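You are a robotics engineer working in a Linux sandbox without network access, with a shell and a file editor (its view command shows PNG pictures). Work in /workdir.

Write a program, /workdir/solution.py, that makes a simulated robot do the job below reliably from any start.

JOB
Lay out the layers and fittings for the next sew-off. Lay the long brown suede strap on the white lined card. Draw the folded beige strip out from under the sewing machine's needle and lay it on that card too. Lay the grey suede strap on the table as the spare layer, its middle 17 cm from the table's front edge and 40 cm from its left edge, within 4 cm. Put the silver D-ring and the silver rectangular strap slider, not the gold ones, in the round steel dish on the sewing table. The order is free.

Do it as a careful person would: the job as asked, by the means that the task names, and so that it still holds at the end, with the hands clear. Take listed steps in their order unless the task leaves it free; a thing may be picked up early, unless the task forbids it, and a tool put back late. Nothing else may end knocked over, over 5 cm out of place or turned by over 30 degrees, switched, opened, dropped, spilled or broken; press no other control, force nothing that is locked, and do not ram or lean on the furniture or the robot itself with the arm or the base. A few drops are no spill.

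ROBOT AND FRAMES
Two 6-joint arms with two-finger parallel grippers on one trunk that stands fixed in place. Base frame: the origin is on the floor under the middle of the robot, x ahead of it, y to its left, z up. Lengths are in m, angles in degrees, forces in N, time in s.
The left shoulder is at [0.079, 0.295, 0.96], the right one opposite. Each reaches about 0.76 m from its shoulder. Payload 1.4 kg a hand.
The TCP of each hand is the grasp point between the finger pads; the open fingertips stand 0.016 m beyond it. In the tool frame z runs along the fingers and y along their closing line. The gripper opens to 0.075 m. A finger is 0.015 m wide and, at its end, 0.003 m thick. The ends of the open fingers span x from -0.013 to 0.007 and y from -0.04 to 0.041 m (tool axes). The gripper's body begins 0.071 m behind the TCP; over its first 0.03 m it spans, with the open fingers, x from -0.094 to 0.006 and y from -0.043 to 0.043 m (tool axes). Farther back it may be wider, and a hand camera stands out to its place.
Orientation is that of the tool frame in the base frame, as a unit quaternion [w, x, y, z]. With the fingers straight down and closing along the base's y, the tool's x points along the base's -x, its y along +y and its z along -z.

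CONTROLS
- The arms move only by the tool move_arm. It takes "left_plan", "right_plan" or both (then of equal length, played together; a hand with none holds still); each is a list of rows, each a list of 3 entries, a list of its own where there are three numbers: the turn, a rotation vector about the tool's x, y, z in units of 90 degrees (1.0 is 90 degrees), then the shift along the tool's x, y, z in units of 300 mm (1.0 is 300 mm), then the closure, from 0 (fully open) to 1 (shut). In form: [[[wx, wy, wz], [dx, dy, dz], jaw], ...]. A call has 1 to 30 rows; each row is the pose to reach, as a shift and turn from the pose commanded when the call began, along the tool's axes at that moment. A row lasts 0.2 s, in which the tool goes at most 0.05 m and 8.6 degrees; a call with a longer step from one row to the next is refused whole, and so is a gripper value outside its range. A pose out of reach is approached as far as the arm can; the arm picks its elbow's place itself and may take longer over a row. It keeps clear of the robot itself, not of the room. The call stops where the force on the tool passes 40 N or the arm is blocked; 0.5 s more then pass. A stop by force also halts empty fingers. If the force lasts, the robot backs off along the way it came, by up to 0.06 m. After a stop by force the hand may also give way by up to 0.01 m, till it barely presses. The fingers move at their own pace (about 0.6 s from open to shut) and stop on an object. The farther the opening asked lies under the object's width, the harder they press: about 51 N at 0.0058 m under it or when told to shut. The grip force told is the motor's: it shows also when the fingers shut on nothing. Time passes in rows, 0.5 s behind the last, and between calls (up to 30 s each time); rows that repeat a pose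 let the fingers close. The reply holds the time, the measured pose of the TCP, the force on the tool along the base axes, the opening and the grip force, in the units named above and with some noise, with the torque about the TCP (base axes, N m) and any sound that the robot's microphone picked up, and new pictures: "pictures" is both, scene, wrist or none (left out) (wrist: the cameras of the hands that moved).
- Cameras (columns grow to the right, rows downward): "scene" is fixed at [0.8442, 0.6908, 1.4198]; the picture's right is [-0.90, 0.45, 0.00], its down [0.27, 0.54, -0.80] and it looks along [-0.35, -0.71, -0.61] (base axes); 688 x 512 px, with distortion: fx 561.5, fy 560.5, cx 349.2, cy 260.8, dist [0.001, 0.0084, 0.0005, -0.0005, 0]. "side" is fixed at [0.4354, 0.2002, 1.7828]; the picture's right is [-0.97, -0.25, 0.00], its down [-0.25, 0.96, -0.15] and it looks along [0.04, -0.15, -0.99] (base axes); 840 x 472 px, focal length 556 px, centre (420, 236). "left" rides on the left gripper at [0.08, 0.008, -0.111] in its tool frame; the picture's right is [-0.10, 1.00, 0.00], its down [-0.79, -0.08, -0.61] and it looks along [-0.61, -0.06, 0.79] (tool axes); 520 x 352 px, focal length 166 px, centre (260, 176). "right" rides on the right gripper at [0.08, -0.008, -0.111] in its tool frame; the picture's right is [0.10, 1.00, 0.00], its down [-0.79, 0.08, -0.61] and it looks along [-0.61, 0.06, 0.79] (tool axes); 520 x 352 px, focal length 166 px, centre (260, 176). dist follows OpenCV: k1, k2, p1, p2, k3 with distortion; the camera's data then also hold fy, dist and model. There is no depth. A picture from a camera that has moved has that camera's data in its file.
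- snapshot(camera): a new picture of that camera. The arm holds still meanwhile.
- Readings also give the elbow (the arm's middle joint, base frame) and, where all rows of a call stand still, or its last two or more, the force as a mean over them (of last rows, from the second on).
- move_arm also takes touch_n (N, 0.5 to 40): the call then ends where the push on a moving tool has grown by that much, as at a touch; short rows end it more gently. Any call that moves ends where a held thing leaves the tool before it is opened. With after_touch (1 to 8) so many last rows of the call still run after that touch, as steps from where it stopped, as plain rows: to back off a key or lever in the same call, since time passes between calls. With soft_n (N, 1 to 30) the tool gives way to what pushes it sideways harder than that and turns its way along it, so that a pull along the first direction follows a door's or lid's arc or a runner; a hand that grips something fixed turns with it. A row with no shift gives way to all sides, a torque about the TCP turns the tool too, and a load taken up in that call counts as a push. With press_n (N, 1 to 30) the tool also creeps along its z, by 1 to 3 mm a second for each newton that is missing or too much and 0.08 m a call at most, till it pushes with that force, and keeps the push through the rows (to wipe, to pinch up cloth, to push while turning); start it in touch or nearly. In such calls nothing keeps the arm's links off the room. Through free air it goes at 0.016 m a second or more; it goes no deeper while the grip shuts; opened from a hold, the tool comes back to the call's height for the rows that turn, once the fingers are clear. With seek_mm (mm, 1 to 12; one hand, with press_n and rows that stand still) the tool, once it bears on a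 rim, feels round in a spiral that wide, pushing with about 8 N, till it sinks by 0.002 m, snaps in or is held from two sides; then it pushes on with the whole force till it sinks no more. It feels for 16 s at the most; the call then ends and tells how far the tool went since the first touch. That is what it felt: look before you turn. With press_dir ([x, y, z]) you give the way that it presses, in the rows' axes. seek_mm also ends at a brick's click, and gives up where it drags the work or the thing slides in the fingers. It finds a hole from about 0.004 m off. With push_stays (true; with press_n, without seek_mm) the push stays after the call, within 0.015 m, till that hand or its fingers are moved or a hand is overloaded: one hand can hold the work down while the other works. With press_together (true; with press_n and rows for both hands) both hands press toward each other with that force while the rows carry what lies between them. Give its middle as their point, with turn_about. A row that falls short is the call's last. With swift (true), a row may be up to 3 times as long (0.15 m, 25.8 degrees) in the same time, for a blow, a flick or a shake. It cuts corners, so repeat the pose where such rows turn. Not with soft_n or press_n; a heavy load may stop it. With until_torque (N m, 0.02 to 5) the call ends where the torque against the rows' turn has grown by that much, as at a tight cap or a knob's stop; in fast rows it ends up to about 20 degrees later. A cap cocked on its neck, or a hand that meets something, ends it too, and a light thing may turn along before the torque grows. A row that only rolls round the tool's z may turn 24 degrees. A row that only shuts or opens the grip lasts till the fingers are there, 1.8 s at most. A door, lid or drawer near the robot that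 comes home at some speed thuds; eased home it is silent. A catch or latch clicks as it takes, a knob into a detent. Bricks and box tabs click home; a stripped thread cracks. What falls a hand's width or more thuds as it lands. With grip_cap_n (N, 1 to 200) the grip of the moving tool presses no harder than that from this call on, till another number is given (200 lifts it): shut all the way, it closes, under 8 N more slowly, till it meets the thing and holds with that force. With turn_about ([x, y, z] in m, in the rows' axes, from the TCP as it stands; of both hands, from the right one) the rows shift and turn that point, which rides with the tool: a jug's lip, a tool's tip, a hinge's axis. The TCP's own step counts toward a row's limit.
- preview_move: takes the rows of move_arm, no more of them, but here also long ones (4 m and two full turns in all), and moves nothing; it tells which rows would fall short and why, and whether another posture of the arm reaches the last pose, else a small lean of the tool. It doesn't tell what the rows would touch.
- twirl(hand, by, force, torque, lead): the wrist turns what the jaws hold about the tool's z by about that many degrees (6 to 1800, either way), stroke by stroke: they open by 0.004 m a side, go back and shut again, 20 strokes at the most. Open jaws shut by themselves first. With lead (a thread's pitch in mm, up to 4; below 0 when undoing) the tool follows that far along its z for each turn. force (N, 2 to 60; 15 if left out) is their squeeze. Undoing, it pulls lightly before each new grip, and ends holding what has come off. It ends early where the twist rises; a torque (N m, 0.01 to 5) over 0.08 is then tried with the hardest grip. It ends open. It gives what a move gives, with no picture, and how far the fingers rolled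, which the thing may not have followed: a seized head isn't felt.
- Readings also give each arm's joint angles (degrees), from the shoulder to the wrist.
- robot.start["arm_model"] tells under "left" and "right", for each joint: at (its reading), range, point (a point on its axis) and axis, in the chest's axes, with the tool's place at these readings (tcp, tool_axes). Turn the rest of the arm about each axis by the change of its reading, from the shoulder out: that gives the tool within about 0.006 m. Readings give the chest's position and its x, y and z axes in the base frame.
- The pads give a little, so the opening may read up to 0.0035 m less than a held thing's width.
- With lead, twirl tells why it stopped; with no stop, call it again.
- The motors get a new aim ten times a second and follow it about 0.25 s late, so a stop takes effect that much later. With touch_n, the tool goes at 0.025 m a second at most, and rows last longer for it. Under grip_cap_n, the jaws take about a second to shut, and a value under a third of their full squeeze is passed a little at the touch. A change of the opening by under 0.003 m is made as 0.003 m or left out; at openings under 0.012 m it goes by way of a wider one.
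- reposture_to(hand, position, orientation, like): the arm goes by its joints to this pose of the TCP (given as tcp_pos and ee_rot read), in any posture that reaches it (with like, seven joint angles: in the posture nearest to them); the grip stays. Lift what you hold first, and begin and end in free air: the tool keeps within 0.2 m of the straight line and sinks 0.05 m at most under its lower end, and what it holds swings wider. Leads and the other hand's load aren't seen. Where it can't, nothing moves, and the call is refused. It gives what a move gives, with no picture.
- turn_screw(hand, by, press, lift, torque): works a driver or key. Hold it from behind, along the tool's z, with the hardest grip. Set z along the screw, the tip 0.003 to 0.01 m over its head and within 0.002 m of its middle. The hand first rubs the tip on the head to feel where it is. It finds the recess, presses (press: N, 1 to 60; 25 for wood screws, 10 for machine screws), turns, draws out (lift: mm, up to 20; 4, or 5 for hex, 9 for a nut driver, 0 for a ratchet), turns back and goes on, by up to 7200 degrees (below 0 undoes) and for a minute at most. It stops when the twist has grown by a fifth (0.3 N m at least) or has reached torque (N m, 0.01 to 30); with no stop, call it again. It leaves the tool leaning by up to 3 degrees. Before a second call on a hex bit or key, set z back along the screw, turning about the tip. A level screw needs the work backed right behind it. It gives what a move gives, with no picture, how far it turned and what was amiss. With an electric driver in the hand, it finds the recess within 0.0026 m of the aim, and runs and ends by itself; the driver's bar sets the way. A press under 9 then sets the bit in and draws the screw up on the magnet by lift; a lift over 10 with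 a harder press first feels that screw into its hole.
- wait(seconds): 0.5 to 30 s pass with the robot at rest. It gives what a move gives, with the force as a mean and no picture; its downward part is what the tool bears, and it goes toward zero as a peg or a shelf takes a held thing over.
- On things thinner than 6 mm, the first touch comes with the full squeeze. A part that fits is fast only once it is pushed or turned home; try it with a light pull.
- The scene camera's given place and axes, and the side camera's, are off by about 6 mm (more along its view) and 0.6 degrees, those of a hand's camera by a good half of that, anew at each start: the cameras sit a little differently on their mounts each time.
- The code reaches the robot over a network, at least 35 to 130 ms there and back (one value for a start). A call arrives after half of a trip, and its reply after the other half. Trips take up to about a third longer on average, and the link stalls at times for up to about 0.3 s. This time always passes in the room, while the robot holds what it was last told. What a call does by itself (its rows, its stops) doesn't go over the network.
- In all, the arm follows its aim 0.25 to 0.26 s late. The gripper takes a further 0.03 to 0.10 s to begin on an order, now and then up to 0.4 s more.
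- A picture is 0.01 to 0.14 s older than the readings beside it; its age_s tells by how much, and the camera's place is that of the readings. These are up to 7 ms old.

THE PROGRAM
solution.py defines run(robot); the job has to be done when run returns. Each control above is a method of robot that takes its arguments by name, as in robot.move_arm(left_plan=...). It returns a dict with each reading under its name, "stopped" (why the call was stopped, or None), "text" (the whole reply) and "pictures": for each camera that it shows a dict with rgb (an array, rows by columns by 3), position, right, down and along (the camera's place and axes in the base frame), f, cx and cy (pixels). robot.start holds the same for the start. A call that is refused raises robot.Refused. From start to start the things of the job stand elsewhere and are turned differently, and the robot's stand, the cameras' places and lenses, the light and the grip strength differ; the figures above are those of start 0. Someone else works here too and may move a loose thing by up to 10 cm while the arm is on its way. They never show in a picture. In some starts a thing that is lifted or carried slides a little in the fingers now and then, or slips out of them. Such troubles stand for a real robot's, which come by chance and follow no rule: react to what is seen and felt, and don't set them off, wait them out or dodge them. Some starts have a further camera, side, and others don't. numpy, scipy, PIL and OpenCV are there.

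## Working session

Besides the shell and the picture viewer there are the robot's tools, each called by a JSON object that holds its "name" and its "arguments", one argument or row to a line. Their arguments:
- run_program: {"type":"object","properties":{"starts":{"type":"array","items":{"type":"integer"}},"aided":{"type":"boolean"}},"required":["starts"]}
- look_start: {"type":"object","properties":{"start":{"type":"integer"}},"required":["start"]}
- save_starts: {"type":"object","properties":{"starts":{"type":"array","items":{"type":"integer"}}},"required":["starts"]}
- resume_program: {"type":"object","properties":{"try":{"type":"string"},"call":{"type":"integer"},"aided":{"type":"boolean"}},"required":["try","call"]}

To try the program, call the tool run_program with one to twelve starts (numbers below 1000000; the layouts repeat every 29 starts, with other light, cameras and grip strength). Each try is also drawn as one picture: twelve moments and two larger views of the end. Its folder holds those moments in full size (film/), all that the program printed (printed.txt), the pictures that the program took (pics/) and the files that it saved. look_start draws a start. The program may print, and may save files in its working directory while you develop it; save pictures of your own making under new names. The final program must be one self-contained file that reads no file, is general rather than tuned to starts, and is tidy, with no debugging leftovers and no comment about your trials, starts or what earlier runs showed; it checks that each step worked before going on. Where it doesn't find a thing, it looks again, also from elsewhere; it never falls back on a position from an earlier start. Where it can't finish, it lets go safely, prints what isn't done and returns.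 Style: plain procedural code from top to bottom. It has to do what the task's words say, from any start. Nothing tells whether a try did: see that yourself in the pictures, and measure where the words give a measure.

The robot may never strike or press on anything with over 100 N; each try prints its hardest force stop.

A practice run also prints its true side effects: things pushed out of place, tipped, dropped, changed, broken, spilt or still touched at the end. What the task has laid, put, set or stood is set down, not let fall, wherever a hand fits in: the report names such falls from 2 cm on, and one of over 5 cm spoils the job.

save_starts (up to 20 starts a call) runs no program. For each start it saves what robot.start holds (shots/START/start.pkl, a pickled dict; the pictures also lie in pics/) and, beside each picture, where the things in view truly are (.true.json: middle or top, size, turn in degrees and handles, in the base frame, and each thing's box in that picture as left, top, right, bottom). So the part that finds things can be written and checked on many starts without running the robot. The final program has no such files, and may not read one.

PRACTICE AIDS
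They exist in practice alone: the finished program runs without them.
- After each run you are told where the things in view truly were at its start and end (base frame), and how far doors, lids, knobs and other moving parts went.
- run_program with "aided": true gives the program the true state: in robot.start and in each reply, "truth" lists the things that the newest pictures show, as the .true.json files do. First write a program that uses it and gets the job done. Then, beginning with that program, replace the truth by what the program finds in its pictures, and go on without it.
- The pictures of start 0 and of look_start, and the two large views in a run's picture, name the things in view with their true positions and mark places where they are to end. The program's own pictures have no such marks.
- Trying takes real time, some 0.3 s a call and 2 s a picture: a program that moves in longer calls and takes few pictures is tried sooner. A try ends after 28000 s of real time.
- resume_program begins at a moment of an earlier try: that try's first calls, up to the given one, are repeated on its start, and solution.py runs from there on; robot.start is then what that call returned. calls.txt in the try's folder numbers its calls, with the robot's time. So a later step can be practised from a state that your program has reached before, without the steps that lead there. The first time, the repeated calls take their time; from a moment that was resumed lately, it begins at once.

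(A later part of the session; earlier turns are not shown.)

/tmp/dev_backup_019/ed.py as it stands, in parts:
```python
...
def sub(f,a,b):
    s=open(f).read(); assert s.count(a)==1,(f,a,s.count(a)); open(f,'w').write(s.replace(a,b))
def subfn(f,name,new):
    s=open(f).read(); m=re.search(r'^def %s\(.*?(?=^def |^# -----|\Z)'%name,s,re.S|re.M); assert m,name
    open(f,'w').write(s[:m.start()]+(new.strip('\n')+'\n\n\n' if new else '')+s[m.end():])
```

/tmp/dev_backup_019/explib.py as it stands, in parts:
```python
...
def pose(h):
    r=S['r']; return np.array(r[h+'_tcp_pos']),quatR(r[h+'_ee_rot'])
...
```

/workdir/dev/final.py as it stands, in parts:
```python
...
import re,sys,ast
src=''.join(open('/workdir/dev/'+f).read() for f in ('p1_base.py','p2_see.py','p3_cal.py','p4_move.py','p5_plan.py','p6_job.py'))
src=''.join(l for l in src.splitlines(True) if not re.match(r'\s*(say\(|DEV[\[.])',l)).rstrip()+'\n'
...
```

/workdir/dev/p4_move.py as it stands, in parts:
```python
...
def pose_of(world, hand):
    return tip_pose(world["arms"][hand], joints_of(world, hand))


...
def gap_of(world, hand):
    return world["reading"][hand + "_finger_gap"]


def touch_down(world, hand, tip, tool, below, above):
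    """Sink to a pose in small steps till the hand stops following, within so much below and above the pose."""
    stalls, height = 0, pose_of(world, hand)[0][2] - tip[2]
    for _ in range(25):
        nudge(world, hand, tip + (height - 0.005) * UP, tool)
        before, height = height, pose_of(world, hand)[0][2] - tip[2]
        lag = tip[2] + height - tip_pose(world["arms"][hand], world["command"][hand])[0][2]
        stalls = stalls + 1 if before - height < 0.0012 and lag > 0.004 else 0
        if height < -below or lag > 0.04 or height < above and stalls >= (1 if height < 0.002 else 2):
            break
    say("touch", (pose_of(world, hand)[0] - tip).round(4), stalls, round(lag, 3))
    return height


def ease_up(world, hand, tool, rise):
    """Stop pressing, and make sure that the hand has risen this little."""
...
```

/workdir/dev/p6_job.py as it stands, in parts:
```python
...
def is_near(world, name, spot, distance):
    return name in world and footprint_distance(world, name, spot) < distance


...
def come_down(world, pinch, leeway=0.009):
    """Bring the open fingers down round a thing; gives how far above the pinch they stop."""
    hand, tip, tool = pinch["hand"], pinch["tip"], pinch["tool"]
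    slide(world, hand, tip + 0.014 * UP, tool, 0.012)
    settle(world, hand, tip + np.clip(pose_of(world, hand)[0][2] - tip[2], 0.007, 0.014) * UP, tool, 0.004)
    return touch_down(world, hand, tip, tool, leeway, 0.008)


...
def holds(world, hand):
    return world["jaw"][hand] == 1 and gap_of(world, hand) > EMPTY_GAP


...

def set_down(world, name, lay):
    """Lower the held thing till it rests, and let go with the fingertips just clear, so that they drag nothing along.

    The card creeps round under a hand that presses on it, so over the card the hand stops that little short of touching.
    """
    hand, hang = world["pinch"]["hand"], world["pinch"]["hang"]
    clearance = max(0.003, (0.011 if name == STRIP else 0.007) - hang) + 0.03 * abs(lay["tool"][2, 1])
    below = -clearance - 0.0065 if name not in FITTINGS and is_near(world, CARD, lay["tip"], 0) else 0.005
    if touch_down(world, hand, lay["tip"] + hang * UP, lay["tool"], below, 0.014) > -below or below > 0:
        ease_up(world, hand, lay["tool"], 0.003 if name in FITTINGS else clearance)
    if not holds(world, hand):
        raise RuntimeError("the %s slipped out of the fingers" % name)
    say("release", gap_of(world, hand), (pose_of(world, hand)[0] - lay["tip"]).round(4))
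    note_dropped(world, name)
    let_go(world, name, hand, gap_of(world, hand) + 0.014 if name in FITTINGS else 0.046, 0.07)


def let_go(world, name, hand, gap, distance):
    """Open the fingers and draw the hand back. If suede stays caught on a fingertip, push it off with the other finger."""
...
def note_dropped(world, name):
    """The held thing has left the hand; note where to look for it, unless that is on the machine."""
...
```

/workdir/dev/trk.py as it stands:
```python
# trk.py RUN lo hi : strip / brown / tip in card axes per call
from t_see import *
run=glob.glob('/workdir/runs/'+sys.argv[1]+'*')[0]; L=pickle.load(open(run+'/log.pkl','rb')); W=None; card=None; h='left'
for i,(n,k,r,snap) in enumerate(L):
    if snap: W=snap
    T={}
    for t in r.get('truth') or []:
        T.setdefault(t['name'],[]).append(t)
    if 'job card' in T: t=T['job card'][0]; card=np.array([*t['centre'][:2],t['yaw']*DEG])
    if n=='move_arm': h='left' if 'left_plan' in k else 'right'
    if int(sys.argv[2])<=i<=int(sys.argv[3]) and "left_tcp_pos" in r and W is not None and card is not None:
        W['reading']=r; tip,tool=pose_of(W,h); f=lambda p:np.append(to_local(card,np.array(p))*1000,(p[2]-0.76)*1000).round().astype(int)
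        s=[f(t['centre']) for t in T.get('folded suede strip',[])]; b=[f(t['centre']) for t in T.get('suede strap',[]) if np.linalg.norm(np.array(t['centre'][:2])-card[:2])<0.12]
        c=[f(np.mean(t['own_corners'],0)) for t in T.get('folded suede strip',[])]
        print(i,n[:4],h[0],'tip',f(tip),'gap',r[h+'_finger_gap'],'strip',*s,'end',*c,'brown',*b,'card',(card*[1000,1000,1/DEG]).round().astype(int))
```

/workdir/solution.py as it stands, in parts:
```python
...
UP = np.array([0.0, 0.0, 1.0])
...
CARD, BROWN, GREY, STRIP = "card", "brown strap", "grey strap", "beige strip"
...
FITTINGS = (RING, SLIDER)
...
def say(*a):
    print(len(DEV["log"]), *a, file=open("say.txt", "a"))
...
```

```bash
cd /workdir/dev && python3 score.py 062; for r in ../runs/062*; do echo $r; grep -E "release|PRINT|STOP|SHORT|rides" $r/say.txt | cut -c1-110 | tr '\n' ';'; echo; done
```

```text
062_start366 gre: strip 286,-202 brown 0,-16 card 0/0° | end: strip -3,12 brown 6,-27 card 0/0°
062_start368 gre: strip 166,-249 brown -3,-13 card 0/0° | end: strip 2,13 brown -1,-17 card 0/0°
062_start370 gre: strip -81,-232 brown 1,-5 card 0/0° | end: strip -6,21 brown 1,-6 card 0/0°
062_start371 gre: strip 322,-19 brown -3,-16 card 0/0° | end: strip -3,14 brown -3,-16 card 0/0°
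062_start384 gre: strip -72,306 brown 1,14 card 0/0° | end: strip 4,-19 brown 1,14 card 0/0°
062_start442 gre: strip -72,306 brown -5,14 card 0/0° | end: strip 1,-21 brown -5,14 card 0/0°
../runs/062_start366
67 release 0.0301 [-0.0006 -0.0001  0.0007];106 release 0.0295 [0.0015 0.0012 0.005 ];135 release 0.0034 [-0.0026  0.0016  0.0078];141   rides [0.13 0.87] 7350 [12.71 12.51 12.29];167 release 0.0037 [ 0.0031 -0.0001  0.0088];173   rides [0.19 0.44] 7358 [2.28 2.36 2.02];217 release 0.0047 [ 0.0001 -0.0009  0.0131];223   rides [0.02 0.54] 5686 [5.7  7.06 5.84];231 PRINT All is laid out.;
../runs/062_start368
66 release 0.03 [-0.0005 -0.0002  0.0017];104 release 0.0348 [-0.0011  0.0003  0.0039];133 release 0.0028 [-0.0015  0.0011  0.009 ];139   rides [0.12 0.95] 7267 [11.73 12.87 11.77];168 release 0.006 [0.0008 0.0013 0.0108];174   rides [0.14 0.64] 7330 [1.85 2.32 1.54];215 release 0.0048 [ 0.0018 -0.001   0.0173];221   rides [0.16 0.67] 5769 [5.97 6.8  5.35];229 PRINT All is laid out.;
../runs/062_start370
66 release 0.0301 [-0.0007  0.0009  0.0021];104 release 0.0298 [ 0.001  -0.0003  0.0031];131 release 0.0029 [-0.0056  0.0016  0.0075];137   rides [0.6  0.89] 7282 [13.39 13.71 12.94];165 release 0.0067 [ 0.001  -0.0004  0.0082];171   rides [0.2  0.67] 7332 [1.69 2.27 1.55];213 release 0.0067 [-0.0048 -0.0014  0.0169];219   rides [-0.03  0.59] 5749 [7.62 7.57 6.51];230 PRINT All is laid out.;
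../runs/062_start371
65 release 0.024 [0.0001 0.0005 0.0097];106 release 0.0348 [-0.0002  0.0013  0.0047];136 release 0.0027 [-0.0009 -0.0004  0.0092];142   rides [0.2  0.92] 7319 [11.83 12.05 11.3 ];169 release 0.0048 [ 0.003  -0.0005  0.0096];175   rides [0.19 0.58] 7341 [2.02 2.14 1.63];219 release 0.0048 [-0.002   0.0009  0.0132];225   rides [0.02 0.58] 5750 [6.26 8.4  6.07];234 PRINT All is laid out.;
../runs/062_start384
67 release 0.0238 [-0.0001 -0.0001  0.0031];104 release 0.0348 [-0.0003 -0.0002  0.0046];130 release 0.006 [ 0.0014 -0.0005  0.0103];136   rides [0.17 0.95] 7281 [ 9.22 11.17  9.2 ];163 release 0.0066 [0.0011 0.0009 0.0102];169   rides [0.15 0.52] 4518 [1.62 1.99 1.2 ];218 release 0.0043 [-0.0003 -0.0005  0.0163];224   rides [0.25 0.59] 5775 [5.56 5.42 4.98];253 PRINT All is laid out.;
../runs/062_start442
67 release 0.0238 [-0.0003  0.0003  0.004 ];103 release 0.0347 [ 0.0002 -0.0005  0.004 ];130 release 0.0028 [-0.0017  0.0003  0.01  ];136   rides [0.23 0.94] 7305 [11.76 13.19 11.5 ];160 release 0.0028 [-0.0006 -0.0019  0.0061];166   rides [-0.01  0.24] 3524 [2.18 1.99 1.27];208 release 0.0042 [-0.0003  0.0007  0.0134];214   rides [0.26 0.74] 5681 [6.34 7.63 5.85];223 PRINT All is laid out.;
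```

```bash
cd /workdir/dev && python3 trk.py 062_start366 207 226 | cut -c1-170; python3 trk.py 056_start350 215 250 | cut -c1-170; for n in 039 040 042 043 049 052 054; do python3 score.py $n; done 2>/dev/null | sed -E 's/gre: strip [-0-9,]+ //' | cut -c1-100
```

```text
207 move l tip [-29  13  43] gap 0.0047 strip [-4 13 42] end [61 18 31] brown [  0 -16   7] card [414  92  20]
208 wait l tip [-29  13  43] gap 0.0047 strip [-4 13 42] end [61 18 31] brown [  0 -16   7] card [414  92  20]
210 move l tip [-28  16  41] gap 0.0047 strip [-4 16 41] end [62 22 30] brown [  0 -16   7] card [414  92  20]
211 move l tip [-26  13  40] gap 0.0047 strip [-2 12 39] end [63 17 27] brown [  0 -16   7] card [414  92  20]
212 move l tip [-27  15  34] gap 0.0047 strip [-3 16 34] end [62 23 22] brown [  0 -16   7] card [414  92  20]
213 move l tip [-27  14  30] gap 0.0047 strip [-2 14 29] end [62 19 14] brown [  0 -16   7] card [414  92  20]
214 move l tip [-28  14  24] gap 0.0047 strip [-2 16 24] end [62 21 12] brown [  0 -16   8] card [414  92  20]
215 move l tip [-27  15  19] gap 0.0047 strip [-2 15 19] end [63 21 12] brown [  0 -16   8] card [414  92  20]
216 move l tip [-28  14  14] gap 0.0047 strip [-2 13 16] end [63 20 13] brown [  0 -16   8] card [414  92  20]
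217 move l tip [-27  14  13] gap 0.0459 strip [-3 12 14] end [56 21 34] brown [  6 -27   8] card [414  92  20]
218 wait l tip [-27  14  13] gap 0.0459 strip [-3 12 13] end [57 21 32] brown [  6 -27   8] card [414  92  20]
220 move l tip [-78  18  56] gap 0.0459 strip [-3 12 13] end [56 21 32] brown [  6 -27   8] card [414  92  20]
221 wait l tip [-78  17  56] gap 0.0459 strip [-3 12 13] end [56 21 32] brown [  6 -27   8] card [414  92  20]
223 move l tip [ 21 392 237] gap 0.0459 strip [-3 12 13] end [56 21 32] brown [  6 -27   8] card [414  92  20]
215 move r tip [-55  96  55] gap 0.0745 strip [-85 105  70] end [-138  116  100] brown [ 4 19  7] card [ 620   35 -164]
216 move r tip [-59  93  68] gap 0.0049 strip [-87 107  84] end [-136  120  121] brown [ 4 19  7] card [ 620   35 -164]
217 move r tip [-39  88  80] gap 0.0049 strip [-66 104  94] end [-110  115  134] brown [ 4 19  7] card [ 620   35 -164]
218 move r tip [27 71 83] gap 0.0049 strip [ 1 87 96] end [-44  97 136] brown [ 4 19  7] card [ 620   35 -164]
220 move r tip [ 29 -17  61] gap 0.0049 strip [-2 -8 71] end [-56 -11 101] brown [ 4 19  7] card [ 620   35 -164]
221 move r tip [ 31 -20  52] gap 0.0049 strip [  0 -10  62] end [-52 -14  93] brown [ 4 19  7] card [ 620   35 -164]
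222 wait r tip [ 31 -20  53] gap 0.0049 strip [  0 -10  63] end [-52 -14  93] brown [ 4 19  7] card [ 620   35 -164]
224 move r tip [ 29 -24  52] gap 0.0049 strip [ -2 -15  62] end [-54 -18  93] brown [ 4 19  7] card [ 620   35 -164]
225 move r tip [ 32 -22  45] gap 0.0049 strip [  1 -14  54] end [-51 -17  85] brown [ 4 19  7] card [ 620   35 -164]
226 move r tip [ 32 -22  41] gap 0.0049 strip [  0 -14  51] end [-52 -17  83] brown [ 4 19  7] card [ 620   35 -164]
227 move r tip [ 30 -22  37] gap 0.0049 strip [  0 -14  46] end [-52 -17  78] brown [ 4 19  7] card [ 620   35 -164]
228 move r tip [ 31 -21  31] gap 0.0049 strip [  0 -14  42] end [-52 -17  73] brown [ 4 19  7] card [ 620   35 -164]
229 move r tip [ 30 -21  28] gap 0.0049 strip [ -1 -14  37] end [-53 -17  68] brown [ 4 19  7] card [ 620   35 -164]
230 move r tip [ 32 -20  21] gap 0.0049 strip [  1 -13  32] end [-51 -16  63] brown [ 4 19  7] card [ 620   35 -164]
231 move r tip [ 34 -20  12] gap 0.0049 strip [  3 -12  21] end [-49 -16  52] brown [ 5 20  7] card [ 620   35 -164]
232 move r tip [ 31 -20   9] gap 0.0049 strip [  1 -13  19] end [-51 -16  51] brown [ 3 20  7] card [ 621   36 -165]
233 move r tip [ 30 -22   8] gap 0.0049 strip [ -2 -14  19] end [-54 -18  50] brown [ 1 20  7] card [ 621   36 -165]
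234 move r tip [ 31 -20  10] gap 0.0049 strip [  0 -12  19] end [-52 -16  50] brown [ 3 21  7] card [ 621   36 -165]
235 move r tip [ 30 -26  10] gap 0.046 strip [  0 -15  11] end [-56 -13  37] brown [-2 30  7] card [ 622   31 -164]
236 wait r tip [ 30 -26  10] gap 0.046 strip [  0 -15  11] end [-56 -13  37] brown [-2 30  7] card [ 622   31 -164]
238 move r tip [ 80 -24  51] gap 0.046 strip [  0 -15  11] end [-56 -13  37] brown [ 6 32  7] card [ 622   31 -164]
239 wait r tip [ 80 -24  51] gap 0.046 strip [  0 -15  11] end [-56 -13  37] brown [ 6 32  7] card [ 622   31 -164]
241 move r tip [455 387 242] gap 0.046 strip [  0 -15  11] end [-56 -13  37] brown [ 6 32  7] card [ 622   31 -164]
246 move r tip [162 145  89] gap 0.046 strip [  0 -15  11] end [-56 -13  37] brown [ 6 32  7] card [ 622   31 -164]
247 move r tip [162 145  89] gap 0.0749 strip [  0 -15  11] end [-56 -13  37] brown [ 6 32  7] card [ 622   31 -164]
248 wait r tip [162 145  89] gap 0.0749 strip [  0 -15  11] end [-56 -13  37] brown [ 6 32  7] card [ 622   31 -164]
250 move r tip [454 387 239] gap 0.0749 strip [  0 -15  11] end [-56 -13  37] brown [ 6 32  7] card [ 622   31 -164]
039_start236 brown 0,8 card 1/0° | end: strip 8,-23 brown -2,5 card 5/0°
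039_start242 brown 3,15 card 1/0° | end: strip -6,-18 brown -1,21 card 1/0°
039_start253 brown 1,-15 card 0/0° | end: strip 4,21 brown 1,-17 card 1/0°
039_start265 brown -2,-12 card 1/0° | end: strip -6,16 brown -6,-17 card 4/0°
039_start271 brown 2,16 card 2/0° | end: strip -1,-18 brown 3,15 card 1/0°
039_start294 brown 8,-19 card 8/-2° | end: strip 9,14 brown 8,-19 card 8/-2°
040_start241 brown 1,-16 card 0/0° | end: strip 1,11 brown 0,-17 card 3/0°
040_start243 brown 1,14 card 0/0° | end: strip -4,-20 brown 2,15 card 3/-1°
040_start244 brown 0,-14 card 3/4° | end: strip 0,21 brown -1,-15 card 5/3°
040_start247 brown -5,-13 card 1/0° | end: strip 2,14 brown -4,-19 card 1/0°
040_start248 brown 5,15 card 0/0° | end: strip 4,-15 brown 4,16 card 2/0°
040_start265 brown 1,18 card 2/0° | end: strip 0,-12 brown -10,20 card 5/2°
042_start250 brown -3,-16 card 0/0° | end: strip -1,7 brown -1,-20 card 4/2°
042_start251 brown 0,-17 card 1/0° | end: strip 1,13 brown 1,-19 card 4/0°
042_start252 brown -2,-17 card 0/0° | end: strip -2,8 brown 1,-24 card 2/0°
042_start254 brown 0,-15 card 0/0° | end: strip -1,18 brown 1,-15 card 0/0°
042_start255 brown -3,-16 card 0/0° | end: strip 1,16 brown 0,-23 card 3/0°
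042_start256 brown 3,14 card 0/0° | end: strip -3,-20 brown 4,17 card 2/0°
042_start268 brown 0,16 card 0/0° | end: strip 6,-26 brown 0,16 card 0/0°
043_start257 brown 0,-13 card 4/0° | end: strip -4,18 brown 4,-18 card 5/0°
043_start258 brown 2,-20 card 1/0° | end: strip 4,10 brown 1,-25 card 1/0°
043_start259 brown -1,15 card 0/0° | end: strip 2,-21 brown -3,16 card 1/0°
043_start260 brown 0,14 card 0/0° | end: strip -3,-19 brown 1,15 card 1/0°
043_start261 brown 1,-15 card 0/0° | end: strip -2,16 brown 2,-15 card 1/0°
043_start263 brown 7,17 card 0/0° | end: strip 9,-16 brown 9,25 card 0/0°
043_start264 brown -3,-14 card 0/0° | end: strip 1,22 brown -4,-15 card 1/0°
043_start266 brown -2,-16 card 0/0° | end: strip -2,9 brown 1,-22 card 2/-2°
043_start267 brown -1,13 card 0/-1° | end: strip -7,-18 brown -5,15 card 2/-1°
043_start269 brown 0,14 card 0/0° | end: strip -6,-17 brown 9,19 card 1/0°
049_start311 brown 3,-15 card 0/0° | end: strip 3,20 brown 6,-18 card 0/0°
049_start319 brown -2,-11 card 1/0° | end: strip 2,19 brown -4,-15 card 1/0°
049_start320 brown 5,-15 card 0/0° | end: strip 0,15 brown 8,-19 card 3/0°
049_start321 brown -1,20 card 2/0° | end: strip 4,-13 brown 4,26 card 1/0°
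049_start322 brown -2,-13 card 0/0° | end: strip 6,14 brown -6,-19 card 1/0°
049_start323 brown 0,-9 card 1/0° | end: strip 2,12 brown -10,-26 card 2/0°
052_start324 brown -3,-14 card 0/0° | end: strip 349,35 brown -3,-14 card 0/0°
052_start325 brown 1,14 card 0/0° | end: strip -10,-23 brown -9,10 card 2/-1°
052_start326 brown 4,16 card 2/0° | end: strip 10,-23 brown 4,15 card 2/0°
052_start327 brown 1,13 card 1/0° | end: strip -7,-19 brown 1,13 card 1/0°
054_start338 brown 1,-20 card 3/0° | end: strip 17,14 brown 1,-20 card 3/0°
054_start339 brown 1,-16 card 1/0° | end: strip -3,15 brown 1,-16 card 3/0°
054_start340 brown 1,-15 card 4/0° | end: strip 1,19 brown 2,-18 card 5/0°
054_start341 brown 0,-12 card 0/0° | end: strip -1,15 brown 0,-14 card 3/0°
054_start342 brown 3,-14 card 0/0° | end: strip 0,18 brown 6,-21 card 2/0°
054_start343 brown 2,16 card 0/0° | end: strip -16,-21 brown 2,21 card 0/1°
054_start344 brown -1,-14 card 0/0° | end: strip 2,16 brown 3,-19 card 0/0°
054_start345 brown 1,-17 card 1/0° | end: strip -3,15 brown -1,-20 card 2/0°
054_start346 brown -2,16 card 0/0° | end: strip 0,-18 brown -3,16 card 2/0°
054_start347 brown 4,12 card 1/0° | end: strip 1,-20 brown 6,15 card 1/0°
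054_start348 brown 0,-16 card 1/0° | end: strip -2,18 brown 1,-16 card 1/0°
054_start349 brown -2,-14 card 0/0° | end: strip 2,17 brown 0,-21 card 2/0°
```

```bash
cd /workdir/dev && python3 - <<'E'
from ed import *
subfn('p6_job.py','set_down','''
def set_down(world, name, lay):
    """Lower the held thing till it rests, and let go with the fingertips just clear, so that they drag nothing along.

    The card creeps round under a hand that presses on it, so over the card the hand stops short of touching.
    """
    hand, hang, clearance = world["pinch"]["hand"], world["pinch"]["hang"], 0.003
    if name not in FITTINGS:
        clearance = max(clearance, (0.011 if name == STRIP else 0.007) - hang) + 0.03 * abs(lay["tool"][2, 1])
    lowest = clearance + 0.008 if name not in FITTINGS and is_near(world, CARD, lay["tip"], 0.005) else -0.005
    if touch_down(world, hand, lay["tip"] + hang * UP, lay["tool"], lowest, 0.014) > lowest:
        ease_up(world, hand, lay["tool"], clearance)
    if not holds(world, hand):
        raise RuntimeError("the %s slipped out of the fingers" % name)
    say("release", gap_of(world, hand), (pose_of(world, hand)[0] - lay["tip"]).round(4))
    note_dropped(world, name)
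    let_go(world, name, hand, gap_of(world, hand) + 0.014 if name in FITTINGS else 0.046, 0.07)
''')
sub('p4_move.py','''def touch_down(world, hand, tip, tool, below, above):
    """Sink to a pose in small steps till the hand stops following, within so much below and above the pose."""''',
'''def touch_down(world, hand, tip, tool, lowest, highest):
    """Sink to a pose in small steps till the hand stops following, between these heights over the pose; gives its height."""''')
sub('p4_move.py','if height < -below or lag > 0.04 or height < above and','if height < lowest or lag > 0.04 or height < highest and')
sub('p6_job.py','return touch_down(world, hand, tip, tool, leeway, 0.008)','return touch_down(world, hand, tip, tool, -leeway, 0.008)')
E
grep -n "touch_down" p*.py | cut -c1-150; python3 final.py && cp ../solution.py final_063.py && mkdir -p backup_063 && cp p[1-6]_*.py backup_063/
```

```text
p4_move.py:200:def touch_down(world, hand, tip, tool, lowest, highest):
p6_job.py:174:    return touch_down(world, hand, tip, tool, -leeway, 0.008)
p6_job.py:316:    if touch_down(world, hand, lay["tip"] + hang * UP, lay["tool"], lowest, 0.014) > lowest:
1479 lines; longest 129 ; over 130: 0 ; triple blanks 0
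```

{"name": "run_program", "arguments": {
  "starts": [372,373,374,375,376,377,378,379,380,381,382,471]
}}

```text
start 372: the program ran to its end; ended at 363 s after 233 calls; force stops 0; side effects: none; picture: runs/063_start372/film.png
truly, at the start (base frame, m): suede strap middle [0.55, 0.21, 0.761], its own corners [[0.474, 0.227, 0.763], [0.477, 0.182, 0.761], [0.626, 0.193, 0.761], [0.623, 0.238, 0.763]], 100% lying open; job card middle [0.509, 0.089, 0.76], turned 158.0 degrees; folded suede strip middle [0.802, -0.05, 0.83], its own corners [[0.857, -0.031, 0.859], [0.857, -0.069, 0.859], [0.855, -0.069, 0.861], [0.855, -0.032, 0.861]], 45% lying open; suede strap middle [0.531, 0.399, 0.761], its own corners [[0.458, 0.427, 0.763], [0.454, 0.382, 0.761], [0.603, 0.37, 0.761], [0.607, 0.415, 0.763]], 100% lying open; sewing table front top [0.51, -0.15, 0.76], turned -90.0 degrees; D-ring middle [0.406, -0.15, 0.762], turned 93.0 degrees; fittings dish middle [0.539, -0.303, 0.781], turned -146.0 degrees; strap slider middle [0.526, -0.056, 0.762], turned 17.0 degrees; zigzag slider middle [0.751, -0.15, 1.001], slid to 0.0 (shut 0.0, open 0.036); thread tension dial middle [0.76, -0.088, 0.926], turned to -0.0 degrees (shut 0.0, open 240.0)
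truly, at the end (base frame, m): suede strap middle [0.499, 0.076, 0.766], its own corners [[0.44, 0.126, 0.762], [0.422, 0.085, 0.761], [0.559, 0.026, 0.765], [0.576, 0.067, 0.769]], 100% lying open; job card middle [0.509, 0.089, 0.76], turned 158.0 degrees; folded suede strip middle [0.517, 0.104, 0.773], its own corners [[0.576, 0.115, 0.797], [0.568, 0.079, 0.804], [0.567, 0.082, 0.805], [0.575, 0.118, 0.797]], 45% lying open; suede strap middle [0.545, 0.209, 0.764], its own corners [[0.471, 0.234, 0.762], [0.47, 0.189, 0.763], [0.619, 0.185, 0.766], [0.62, 0.229, 0.766]], 100% lying open; sewing table front top [0.51, -0.15, 0.76], turned -90.0 degrees; D-ring middle [0.533, -0.28, 0.776], turned 80.0 degrees; fittings dish middle [0.539, -0.303, 0.781], turned -146.0 degrees; strap slider middle [0.533, -0.325, 0.776], turned 20.0 degrees
truly, parts that move: zigzag slider slides from 0 (shut) to 36 (open) mm: 0 at the start, 0 to 0 on the way, 0 at the end; thread tension dial turns from 0 (shut) to 240 (open) degrees: -0 at the start, -0 to -0 on the way, 0 at the end; leather clip jaw turns from 0 (shut) to 28 (open) degrees: -0 at the start, -0 to -0 on the way, -0 at the end; slide plate slides from 0 (shut) to 50 (open) mm: 0 at the start, 0 to 0 on the way, 0 at the end; needle bar slides from -24 (shut) to 10 (open) mm: -0 at the start, -0 to -0 on the way, -0 at the end; presser foot slides from 0 (shut) to 12 (open) mm: 11.4 at the start, 11.4 to 11.7 on the way, 11.7 at the end; foot pressure knob turns from 0 (shut) to 180 (open) degrees: 90 at the start, 90 to 90 on the way, 90 at the end; stitch length dial turns from 0 (shut) to 250 (open) degrees: 200 at the start, 200 to 200 on the way, 200 at the end
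All is laid out.

start 373: the program ran to its end; ended at 361 s after 232 calls; force stops 0; side effects: none; picture: runs/063_start373/film.png
truly, at the start (base frame, m): suede strap middle [0.5, 0.26, 0.761], its own corners [[0.424, 0.277, 0.763], [0.427, 0.232, 0.761], [0.576, 0.243, 0.761], [0.573, 0.288, 0.763]], 100% lying open; job card middle [0.572, 0.083, 0.76], turned -22.0 degrees; folded suede strip middle [0.752, 0.0, 0.83], its own corners [[0.807, 0.019, 0.859], [0.807, -0.019, 0.859], [0.805, -0.019, 0.861], [0.805, 0.018, 0.861]], 45% lying open; suede strap middle [0.481, 0.449, 0.761], its own corners [[0.408, 0.477, 0.763], [0.404, 0.432, 0.761], [0.553, 0.42, 0.761], [0.557, 0.465, 0.763]], 100% lying open; sewing table front top [0.46, -0.1, 0.76], turned -90.0 degrees; D-ring middle [0.442, 0.111, 0.762], turned 90.0 degrees; fittings dish middle [0.472, -0.105, 0.781], turned 138.0 degrees; strap slider middle [0.403, 0.067, 0.762], turned -167.0 degrees; zigzag slider middle [0.701, -0.1, 1.001], slid to 0.0 (shut 0.0, open 0.036); stitch length dial middle [0.702, -0.222, 0.972], turned to 200.0 degrees (shut 0.0, open 250.0); thread tension dial middle [0.71, -0.038, 0.926], turned to -0.0 degrees (shut 0.0, open 240.0); reverse button middle [0.705, -0.222, 0.917], slid to -0.0 (shut 0.0, open 0.007); drop feed knob middle [0.693, -0.205, 0.832], turned to 0.0 degrees (shut 0.0, open 90.0); power switch middle [0.705, -0.232, 0.882], slid to 0.02 (shut 0.0, open 0.02); bobbin winder latch middle [0.729, -0.224, 1.051], slid to 0.0 (shut 0.0, open 0.008)
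truly, at the end (base frame, m): suede strap middle [0.565, 0.068, 0.767], its own corners [[0.504, 0.115, 0.762], [0.488, 0.073, 0.761], [0.628, 0.021, 0.766], [0.642, 0.064, 0.77]], 100% lying open; job card middle [0.572, 0.083, 0.76], turned -22.0 degrees; folded suede strip middle [0.572, 0.095, 0.773], its own corners [[0.631, 0.099, 0.798], [0.617, 0.065, 0.807], [0.616, 0.066, 0.807], [0.63, 0.1, 0.798]], 43% lying open; suede strap middle [0.497, 0.264, 0.767], its own corners [[0.422, 0.285, 0.762], [0.423, 0.241, 0.761], [0.571, 0.243, 0.771], [0.571, 0.287, 0.77]], 99% lying open; sewing table front top [0.46, -0.1, 0.76], turned -90.0 degrees; D-ring middle [0.462, -0.078, 0.776], turned 71.0 degrees; fittings dish middle [0.472, -0.105, 0.781], turned 138.0 degrees; strap slider middle [0.471, -0.123, 0.776], turned -159.0 degrees; suede brush middle [0.65, -0.6, 0.776], turned -10.0 degrees
truly, parts that move: zigzag slider slides from 0 (shut) to 36 (open) mm: 0 at the start, 0 to 0 on the way, 0 at the end; stitch length dial turns from 0 (shut) to 250 (open) degrees: 200 at the start, 200 to 200 on the way, 200 at the end; thread tension dial turns from 0 (shut) to 240 (open) degrees: -0 at the start, -0 to -0 on the way, 0 at the end; reverse button slides from 0 (shut) to 7 (open) mm: -0 at the start, -0 to -0 on the way, -0 at the end; drop feed knob turns from 0 (shut) to 90 (open) degrees: 0 at the start, 0 to 0 on the way, 0 at the end; power switch slides from 0 (shut) to 20 (open) mm: 20 at the start, 20 to 20 on the way, 20 at the end; bobbin winder latch slides from 0 (shut) to 8 (open) mm: 0 at the start, 0 to 0 on the way, 0 at the end; slide plate slides from 0 (shut) to 50 (open) mm: 0 at the start, 0 to 0 on the way, 0 at the end
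All is laid out.

start 374: the program ran to its end; ended at 346 s after 228 calls; force stops 0; side effects: none; picture: runs/063_start374/film.png
truly, at the start (base frame, m): suede strap middle [0.5, 0.21, 0.761], its own corners [[0.424, 0.227, 0.763], [0.427, 0.182, 0.761], [0.576, 0.193, 0.761], [0.573, 0.238, 0.763]], 100% lying open; job card middle [0.561, 0.056, 0.76], turned 109.0 degrees; folded suede strip middle [0.752, -0.05, 0.83], its own corners [[0.807, -0.031, 0.859], [0.807, -0.069, 0.859], [0.805, -0.069, 0.861], [0.805, -0.032, 0.861]], 45% lying open; suede strap middle [0.481, 0.399, 0.761], its own corners [[0.408, 0.427, 0.763], [0.404, 0.382, 0.761], [0.553, 0.37, 0.761], [0.557, 0.415, 0.763]], 100% lying open; sewing table front top [0.46, -0.15, 0.76], turned -90.0 degrees; D-ring middle [0.393, -0.005, 0.762], turned 85.0 degrees; fittings dish middle [0.481, -0.255, 0.781], turned -35.0 degrees; strap slider middle [0.48, -0.112, 0.762], turned 102.0 degrees; doubled suede offcut middle [0.673, 0.225, 0.762], its own corners [[0.729, 0.252, 0.761], [0.733, 0.208, 0.761], [0.724, 0.209, 0.762], [0.719, 0.253, 0.762]], 55% lying open; doubled suede offcut middle [0.689, 0.149, 0.762], its own corners [[0.735, 0.198, 0.761], [0.754, 0.161, 0.761], [0.749, 0.155, 0.762], [0.73, 0.193, 0.762]], 55% lying open
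truly, at the end (base frame, m): suede strap middle [0.574, 0.066, 0.768], its own corners [[0.577, 0.143, 0.768], [0.533, 0.132, 0.767], [0.573, -0.012, 0.761], [0.616, 0.001, 0.765]], 100% lying open; job card middle [0.561, 0.056, 0.76], turned 109.0 degrees; folded suede strip middle [0.546, 0.046, 0.775], its own corners [[0.574, 0.001, 0.805], [0.54, -0.012, 0.799], [0.551, -0.007, 0.811], [0.586, 0.006, 0.808]], 44% lying open; suede strap middle [0.502, 0.209, 0.764], its own corners [[0.427, 0.23, 0.763], [0.428, 0.186, 0.763], [0.577, 0.187, 0.767], [0.577, 0.232, 0.766]], 100% lying open; sewing table front top [0.46, -0.15, 0.76], turned -90.0 degrees; D-ring middle [0.528, -0.296, 0.776], turned 83.0 degrees; fittings dish middle [0.534, -0.32, 0.781], turned -38.0 degrees; strap slider middle [0.529, -0.342, 0.776], turned 100.0 degrees
truly, parts that move: leather clip jaw turns from 0 (shut) to 28 (open) degrees: -0 at the start, -0 to -0 on the way, -0 at the end; slide plate slides from 0 (shut) to 50 (open) mm: 0 at the start, 0 to 0 on the way, 0 at the end; thread tension dial turns from 0 (shut) to 240 (open) degrees: -0 at the start, -0 to -0 on the way, 0 at the end; presser foot slides from 0 (shut) to 12 (open) mm: 11.4 at the start, 11.4 to 11.7 on the way, 11.7 at the end; zigzag slider slides from 0 (shut) to 36 (open) mm: 0 at the start, 0 to 0 on the way, 0 at the end; foot pressure knob turns from 0 (shut) to 180 (open) degrees: 90 at the start, 90 to 90 on the way, 90 at the end; presser foot lever turns from 0 (shut) to 85 (open) degrees: 81.1 at the start, 81.1 to 83.2 on the way, 83 at the end; needle bar slides from -24 (shut) to 10 (open) mm: -0 at the start, -0 to -0 on the way, -0 at the end
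All is laid out.

start 375: the program ran to its end; ended at 370 s after 228 calls; force stops 0; side effects: none; picture: runs/063_start375/film.png
truly, at the start (base frame, m): suede strap middle [0.5, 0.21, 0.761], its own corners [[0.424, 0.227, 0.763], [0.427, 0.182, 0.761], [0.576, 0.193, 0.761], [0.573, 0.238, 0.763]], 100% lying open; job card middle [0.492, -0.056, 0.76], turned 146.0 degrees; folded suede strip middle [0.752, -0.05, 0.83], its own corners [[0.807, -0.031, 0.859], [0.807, -0.069, 0.859], [0.805, -0.069, 0.861], [0.805, -0.032, 0.861]], 45% lying open; suede strap middle [0.481, 0.399, 0.761], its own corners [[0.408, 0.427, 0.763], [0.404, 0.382, 0.761], [0.553, 0.37, 0.761], [0.557, 0.415, 0.763]], 100% lying open; sewing table front top [0.46, -0.15, 0.76], turned -90.0 degrees; D-ring middle [0.389, -0.16, 0.762], turned 153.0 degrees; fittings dish middle [0.452, -0.355, 0.781], turned -67.0 degrees; strap slider middle [0.532, -0.216, 0.762], turned 32.0 degrees; zigzag slider middle [0.701, -0.15, 1.001], slid to 0.0 (shut 0.0, open 0.036); stitch length dial middle [0.702, -0.272, 0.972], turned to 200.0 degrees (shut 0.0, open 250.0); reverse button middle [0.705, -0.272, 0.917], slid to -0.0 (shut 0.0, open 0.007)
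truly, at the end (base frame, m): suede strap middle [0.484, -0.062, 0.764], its own corners [[0.438, 0.001, 0.762], [0.411, -0.035, 0.762], [0.531, -0.124, 0.763], [0.557, -0.087, 0.766]], 100% lying open; job card middle [0.492, -0.056, 0.76], turned 146.0 degrees; folded suede strip middle [0.504, -0.038, 0.772], its own corners [[0.562, -0.049, 0.797], [0.541, -0.08, 0.803], [0.54, -0.079, 0.805], [0.561, -0.049, 0.799]], 44% lying open; suede strap middle [0.494, 0.217, 0.77], its own corners [[0.426, 0.246, 0.783], [0.421, 0.201, 0.784], [0.565, 0.188, 0.773], [0.568, 0.232, 0.776]], 100% lying open; sewing table front top [0.46, -0.15, 0.76], turned -90.0 degrees; D-ring middle [0.452, -0.332, 0.776], turned 153.0 degrees; fittings dish middle [0.452, -0.355, 0.781], turned -67.0 degrees; strap slider middle [0.45, -0.376, 0.776], turned 30.0 degrees; stitch length dial middle [0.702, -0.272, 0.972], turned to 200.0 degrees (shut 0.0, open 250.0)
truly, parts that move: zigzag slider slides from 0 (shut) to 36 (open) mm: 0 at the start, 0 to 0 on the way, 0 at the end; stitch length dial turns from 0 (shut) to 250 (open) degrees: 200 at the start, 200 to 200 on the way, 200 at the end; reverse button slides from 0 (shut) to 7 (open) mm: -0 at the start, -0 to -0 on the way, -0 at the end; leather clip jaw turns from 0 (shut) to 28 (open) degrees: -0 at the start, -0 to -0 on the way, -0 at the end; slide plate slides from 0 (shut) to 50 (open) mm: 0 at the start, 0 to 0 on the way, 0 at the end; leather clip jaw turns from 0 (shut) to 28 (open) degrees: -0 at the start, -0 to -0 on the way, -0 at the end; leather clip jaw turns from 0 (shut) to 28 (open) degrees: -0 at the start, -0 to -0 on the way, -0 at the end; thread tension dial turns from 0 (shut) to 240 (open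) degrees: -0 at the start, -0 to -0 on the way, 0 at the end
All is laid out.

start 376: the program ran to its end; ended at 356 s after 228 calls; force stops 0; side effects: none; picture: runs/063_start376/film.png
truly, at the start (base frame, m): suede strap middle [0.5, 0.21, 0.761], its own corners [[0.424, 0.227, 0.763], [0.427, 0.182, 0.761], [0.576, 0.193, 0.761], [0.573, 0.238, 0.763]], 100% lying open; job card middle [0.463, -0.003, 0.76], turned 112.0 degrees; folded suede strip middle [0.752, -0.05, 0.83], its own corners [[0.807, -0.031, 0.859], [0.807, -0.069, 0.859], [0.805, -0.069, 0.861], [0.805, -0.032, 0.861]], 45% lying open; suede strap middle [0.481, 0.399, 0.761], its own corners [[0.408, 0.427, 0.763], [0.404, 0.382, 0.761], [0.553, 0.37, 0.761], [0.557, 0.415, 0.763]], 100% lying open; sewing table front top [0.46, -0.15, 0.76], turned -90.0 degrees; D-ring middle [0.393, -0.187, 0.762], turned -67.0 degrees; fittings dish middle [0.512, -0.313, 0.781], turned -146.0 degrees; strap slider middle [0.394, -0.116, 0.762], turned 167.0 degrees; zigzag slider middle [0.701, -0.15, 1.001], slid to 0.0 (shut 0.0, open 0.036); stitch length dial middle [0.702, -0.272, 0.972], turned to 200.0 degrees (shut 0.0, open 250.0); thread tension dial middle [0.71, -0.088, 0.926], turned to -0.0 degrees (shut 0.0, open 240.0); reverse button middle [0.705, -0.272, 0.917], slid to -0.0 (shut 0.0, open 0.007); drop feed knob middle [0.693, -0.255, 0.832], turned to 0.0 degrees (shut 0.0, open 90.0); power switch middle [0.705, -0.282, 0.882], slid to 0.02 (shut 0.0, open 0.02)
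truly, at the end (base frame, m): suede strap middle [0.448, -0.006, 0.766], its own corners [[0.447, 0.071, 0.761], [0.404, 0.058, 0.761], [0.45, -0.084, 0.765], [0.492, -0.07, 0.767]], 100% lying open; job card middle [0.463, -0.003, 0.76], turned 112.0 degrees; folded suede strip middle [0.478, 0.0, 0.772], its own corners [[0.445, 0.046, 0.802], [0.479, 0.06, 0.795], [0.479, 0.059, 0.796], [0.445, 0.045, 0.803]], 45% lying open; suede strap middle [0.493, 0.218, 0.767], its own corners [[0.42, 0.243, 0.761], [0.418, 0.198, 0.761], [0.567, 0.194, 0.769], [0.568, 0.239, 0.77]], 100% lying open; sewing table front top [0.46, -0.15, 0.76], turned -90.0 degrees; D-ring middle [0.513, -0.288, 0.776], turned -70.0 degrees; fittings dish middle [0.512, -0.313, 0.781], turned -146.0 degrees; strap slider middle [0.51, -0.333, 0.776], turned -170.0 degrees
truly, parts that move: zigzag slider slides from 0 (shut) to 36 (open) mm: 0 at the start, 0 to 0 on the way, 0 at the end; stitch length dial turns from 0 (shut) to 250 (open) degrees: 200 at the start, 200 to 200 on the way, 200 at the end; thread tension dial turns from 0 (shut) to 240 (open) degrees: -0 at the start, -0 to -0 on the way, 0 at the end; reverse button slides from 0 (shut) to 7 (open) mm: -0 at the start, -0 to -0 on the way, -0 at the end; drop feed knob turns from 0 (shut) to 90 (open) degrees: 0 at the start, 0 to 0 on the way, 0 at the end; power switch slides from 0 (shut) to 20 (open) mm: 20 at the start, 20 to 20 on the way, 20 at the end; leather clip jaw turns from 0 (shut) to 28 (open) degrees: -0 at the start, -0 to -0 on the way, -0 at the end; slide plate slides from 0 (shut) to 50 (open) mm: 0 at the start, 0 to 0 on the way, 0 at the end
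All is laid out.

start 377: the program ran to its end; ended at 370 s after 235 calls; force stops 0; side effects: none; picture: runs/063_start377/film.png
truly, at the start (base frame, m): suede strap middle [0.5, 0.21, 0.761], its own corners [[0.424, 0.227, 0.763], [0.427, 0.182, 0.761], [0.576, 0.193, 0.761], [0.573, 0.238, 0.763]], 100% lying open; job card middle [0.551, 0.086, 0.76], turned -1.0 degrees; folded suede strip middle [0.752, -0.05, 0.83], its own corners [[0.807, -0.031, 0.859], [0.807, -0.069, 0.859], [0.805, -0.069, 0.861], [0.805, -0.032, 0.861]], 45% lying open; suede strap middle [0.481, 0.399, 0.761], its own corners [[0.408, 0.427, 0.763], [0.404, 0.382, 0.761], [0.553, 0.37, 0.761], [0.557, 0.415, 0.763]], 100% lying open; sewing table front top [0.46, -0.15, 0.76], turned -90.0 degrees; D-ring middle [0.381, -0.021, 0.762], turned 131.0 degrees; fittings dish middle [0.466, -0.144, 0.781], turned 1.0 degrees; strap slider middle [0.467, 0.015, 0.762], turned 148.0 degrees; zigzag slider middle [0.701, -0.15, 1.001], slid to 0.0 (shut 0.0, open 0.036); thread tension dial middle [0.71, -0.088, 0.926], turned to -0.0 degrees (shut 0.0, open 240.0); stitch length dial middle [0.702, -0.272, 0.972], turned to 200.0 degrees (shut 0.0, open 250.0); reverse button middle [0.705, -0.272, 0.917], slid to -0.0 (shut 0.0, open 0.007); drop feed knob middle [0.693, -0.255, 0.832], turned to 0.0 degrees (shut 0.0, open 90.0); power switch middle [0.705, -0.282, 0.882], slid to 0.02 (shut 0.0, open 0.02); doubled suede offcut middle [0.673, 0.225, 0.762], its own corners [[0.729, 0.252, 0.761], [0.733, 0.208, 0.761], [0.724, 0.209, 0.762], [0.719, 0.253, 0.762]], 55% lying open
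truly, at the end (base frame, m): suede strap middle [0.55, 0.071, 0.767], its own corners [[0.475, 0.092, 0.761], [0.476, 0.047, 0.761], [0.625, 0.052, 0.766], [0.623, 0.097, 0.77]], 100% lying open; job card middle [0.551, 0.086, 0.76], turned -1.0 degrees; folded suede strip middle [0.548, 0.101, 0.773], its own corners [[0.602, 0.126, 0.798], [0.602, 0.089, 0.807], [0.6, 0.09, 0.807], [0.6, 0.126, 0.798]], 44% lying open; suede strap middle [0.497, 0.217, 0.767], its own corners [[0.422, 0.238, 0.762], [0.424, 0.193, 0.761], [0.571, 0.196, 0.771], [0.571, 0.241, 0.769]], 100% lying open; sewing table front top [0.46, -0.15, 0.76], turned -90.0 degrees; D-ring middle [0.47, -0.122, 0.776], turned 133.0 degrees; fittings dish middle [0.466, -0.144, 0.781], turned 1.0 degrees; strap slider middle [0.467, -0.167, 0.776], turned 150.0 degrees; stitch length dial middle [0.702, -0.272, 0.972], turned to 200.0 degrees (shut 0.0, open 250.0)
truly, parts that move: zigzag slider slides from 0 (shut) to 36 (open) mm: 0 at the start, 0 to 0 on the way, 0 at the end; thread tension dial turns from 0 (shut) to 240 (open) degrees: -0 at the start, -0 to -0 on the way, 0 at the end; stitch length dial turns from 0 (shut) to 250 (open) degrees: 200 at the start, 200 to 200 on the way, 200 at the end; reverse button slides from 0 (shut) to 7 (open) mm: -0 at the start, -0 to -0 on the way, -0 at the end; drop feed knob turns from 0 (shut) to 90 (open) degrees: 0 at the start, 0 to 0 on the way, 0 at the end; power switch slides from 0 (shut) to 20 (open) mm: 20 at the start, 20 to 20 on the way, 20 at the end; leather clip jaw turns from 0 (shut) to 28 (open) degrees: -0 at the start, -0 to -0 on the way, -0 at the end; slide plate slides from 0 (shut) to 50 (open) mm: 0 at the start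, 0 to 0 on the way, 0 at the end
All is laid out.

start 378: the program ran to its end; ended at 358 s after 232 calls; force stops 0; side effects: none; picture: runs/063_start378/film.png
truly, at the start (base frame, m): suede strap middle [0.5, 0.21, 0.761], its own corners [[0.424, 0.227, 0.763], [0.427, 0.182, 0.761], [0.576, 0.193, 0.761], [0.573, 0.238, 0.763]], 100% lying open; job card middle [0.461, 0.071, 0.76], turned -52.0 degrees; folded suede strip middle [0.752, -0.05, 0.83], its own corners [[0.807, -0.031, 0.859], [0.807, -0.069, 0.859], [0.805, -0.069, 0.861], [0.805, -0.032, 0.861]], 45% lying open; suede strap middle [0.481, 0.399, 0.761], its own corners [[0.408, 0.427, 0.763], [0.404, 0.382, 0.761], [0.553, 0.37, 0.761], [0.557, 0.415, 0.763]], 100% lying open; sewing table front top [0.46, -0.15, 0.76], turned -90.0 degrees; D-ring middle [0.507, -0.076, 0.762], turned -89.0 degrees; fittings dish middle [0.531, -0.426, 0.781], turned -161.0 degrees; strap slider middle [0.556, -0.268, 0.762], turned -37.0 degrees; zigzag slider middle [0.701, -0.15, 1.001], slid to 0.0 (shut 0.0, open 0.036); stitch length dial middle [0.702, -0.272, 0.972], turned to 200.0 degrees (shut 0.0, open 250.0); reverse button middle [0.705, -0.272, 0.917], slid to -0.0 (shut 0.0, open 0.007)
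truly, at the end (base frame, m): suede strap middle [0.446, 0.062, 0.767], its own corners [[0.421, 0.135, 0.763], [0.385, 0.109, 0.762], [0.472, -0.011, 0.764], [0.508, 0.015, 0.768]], 100% lying open; job card middle [0.46, 0.072, 0.76], turned -52.0 degrees; folded suede strip middle [0.469, 0.074, 0.781], its own corners [[0.523, 0.042, 0.792], [0.494, 0.02, 0.805], [0.497, 0.029, 0.824], [0.525, 0.05, 0.809]], 47% lying open; suede strap middle [0.494, 0.213, 0.767], its own corners [[0.42, 0.233, 0.761], [0.421, 0.188, 0.761], [0.569, 0.192, 0.771], [0.568, 0.237, 0.769]], 99% lying open; sewing table front top [0.46, -0.15, 0.76], turned -90.0 degrees; D-ring middle [0.532, -0.406, 0.776], turned -100.0 degrees; fittings dish middle [0.531, -0.426, 0.781], turned -161.0 degrees; strap slider middle [0.53, -0.451, 0.776], turned -40.0 degrees; stitch length dial middle [0.702, -0.272, 0.972], turned to 200.0 degrees (shut 0.0, open 250.0)
truly, parts that move: zigzag slider slides from 0 (shut) to 36 (open) mm: 0 at the start, 0 to 0 on the way, 0 at the end; stitch length dial turns from 0 (shut) to 250 (open) degrees: 200 at the start, 200 to 200 on the way, 200 at the end; reverse button slides from 0 (shut) to 7 (open) mm: -0 at the start, -0 to -0 on the way, -0 at the end; leather clip jaw turns from 0 (shut) to 28 (open) degrees: -0 at the start, -0 to -0 on the way, -0 at the end; slide plate slides from 0 (shut) to 50 (open) mm: 0 at the start, 0 to 0 on the way, 0 at the end; thread tension dial turns from 0 (shut) to 240 (open) degrees: -0 at the start, -0 to -0 on the way, 0 at the end; needle bar slides from -24 (shut) to 10 (open) mm: -0 at the start, -0 to -0 on the way, -0 at the end; presser foot slides from 0 (shut) to 12 (open) mm: 11.4 at the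 start, 11.4 to 11.7 on the way, 11.7 at the end
All is laid out.

start 379: the program ran to its end; ended at 380 s after 235 calls; force stops 0; side effects: none; picture: runs/063_start379/film.png
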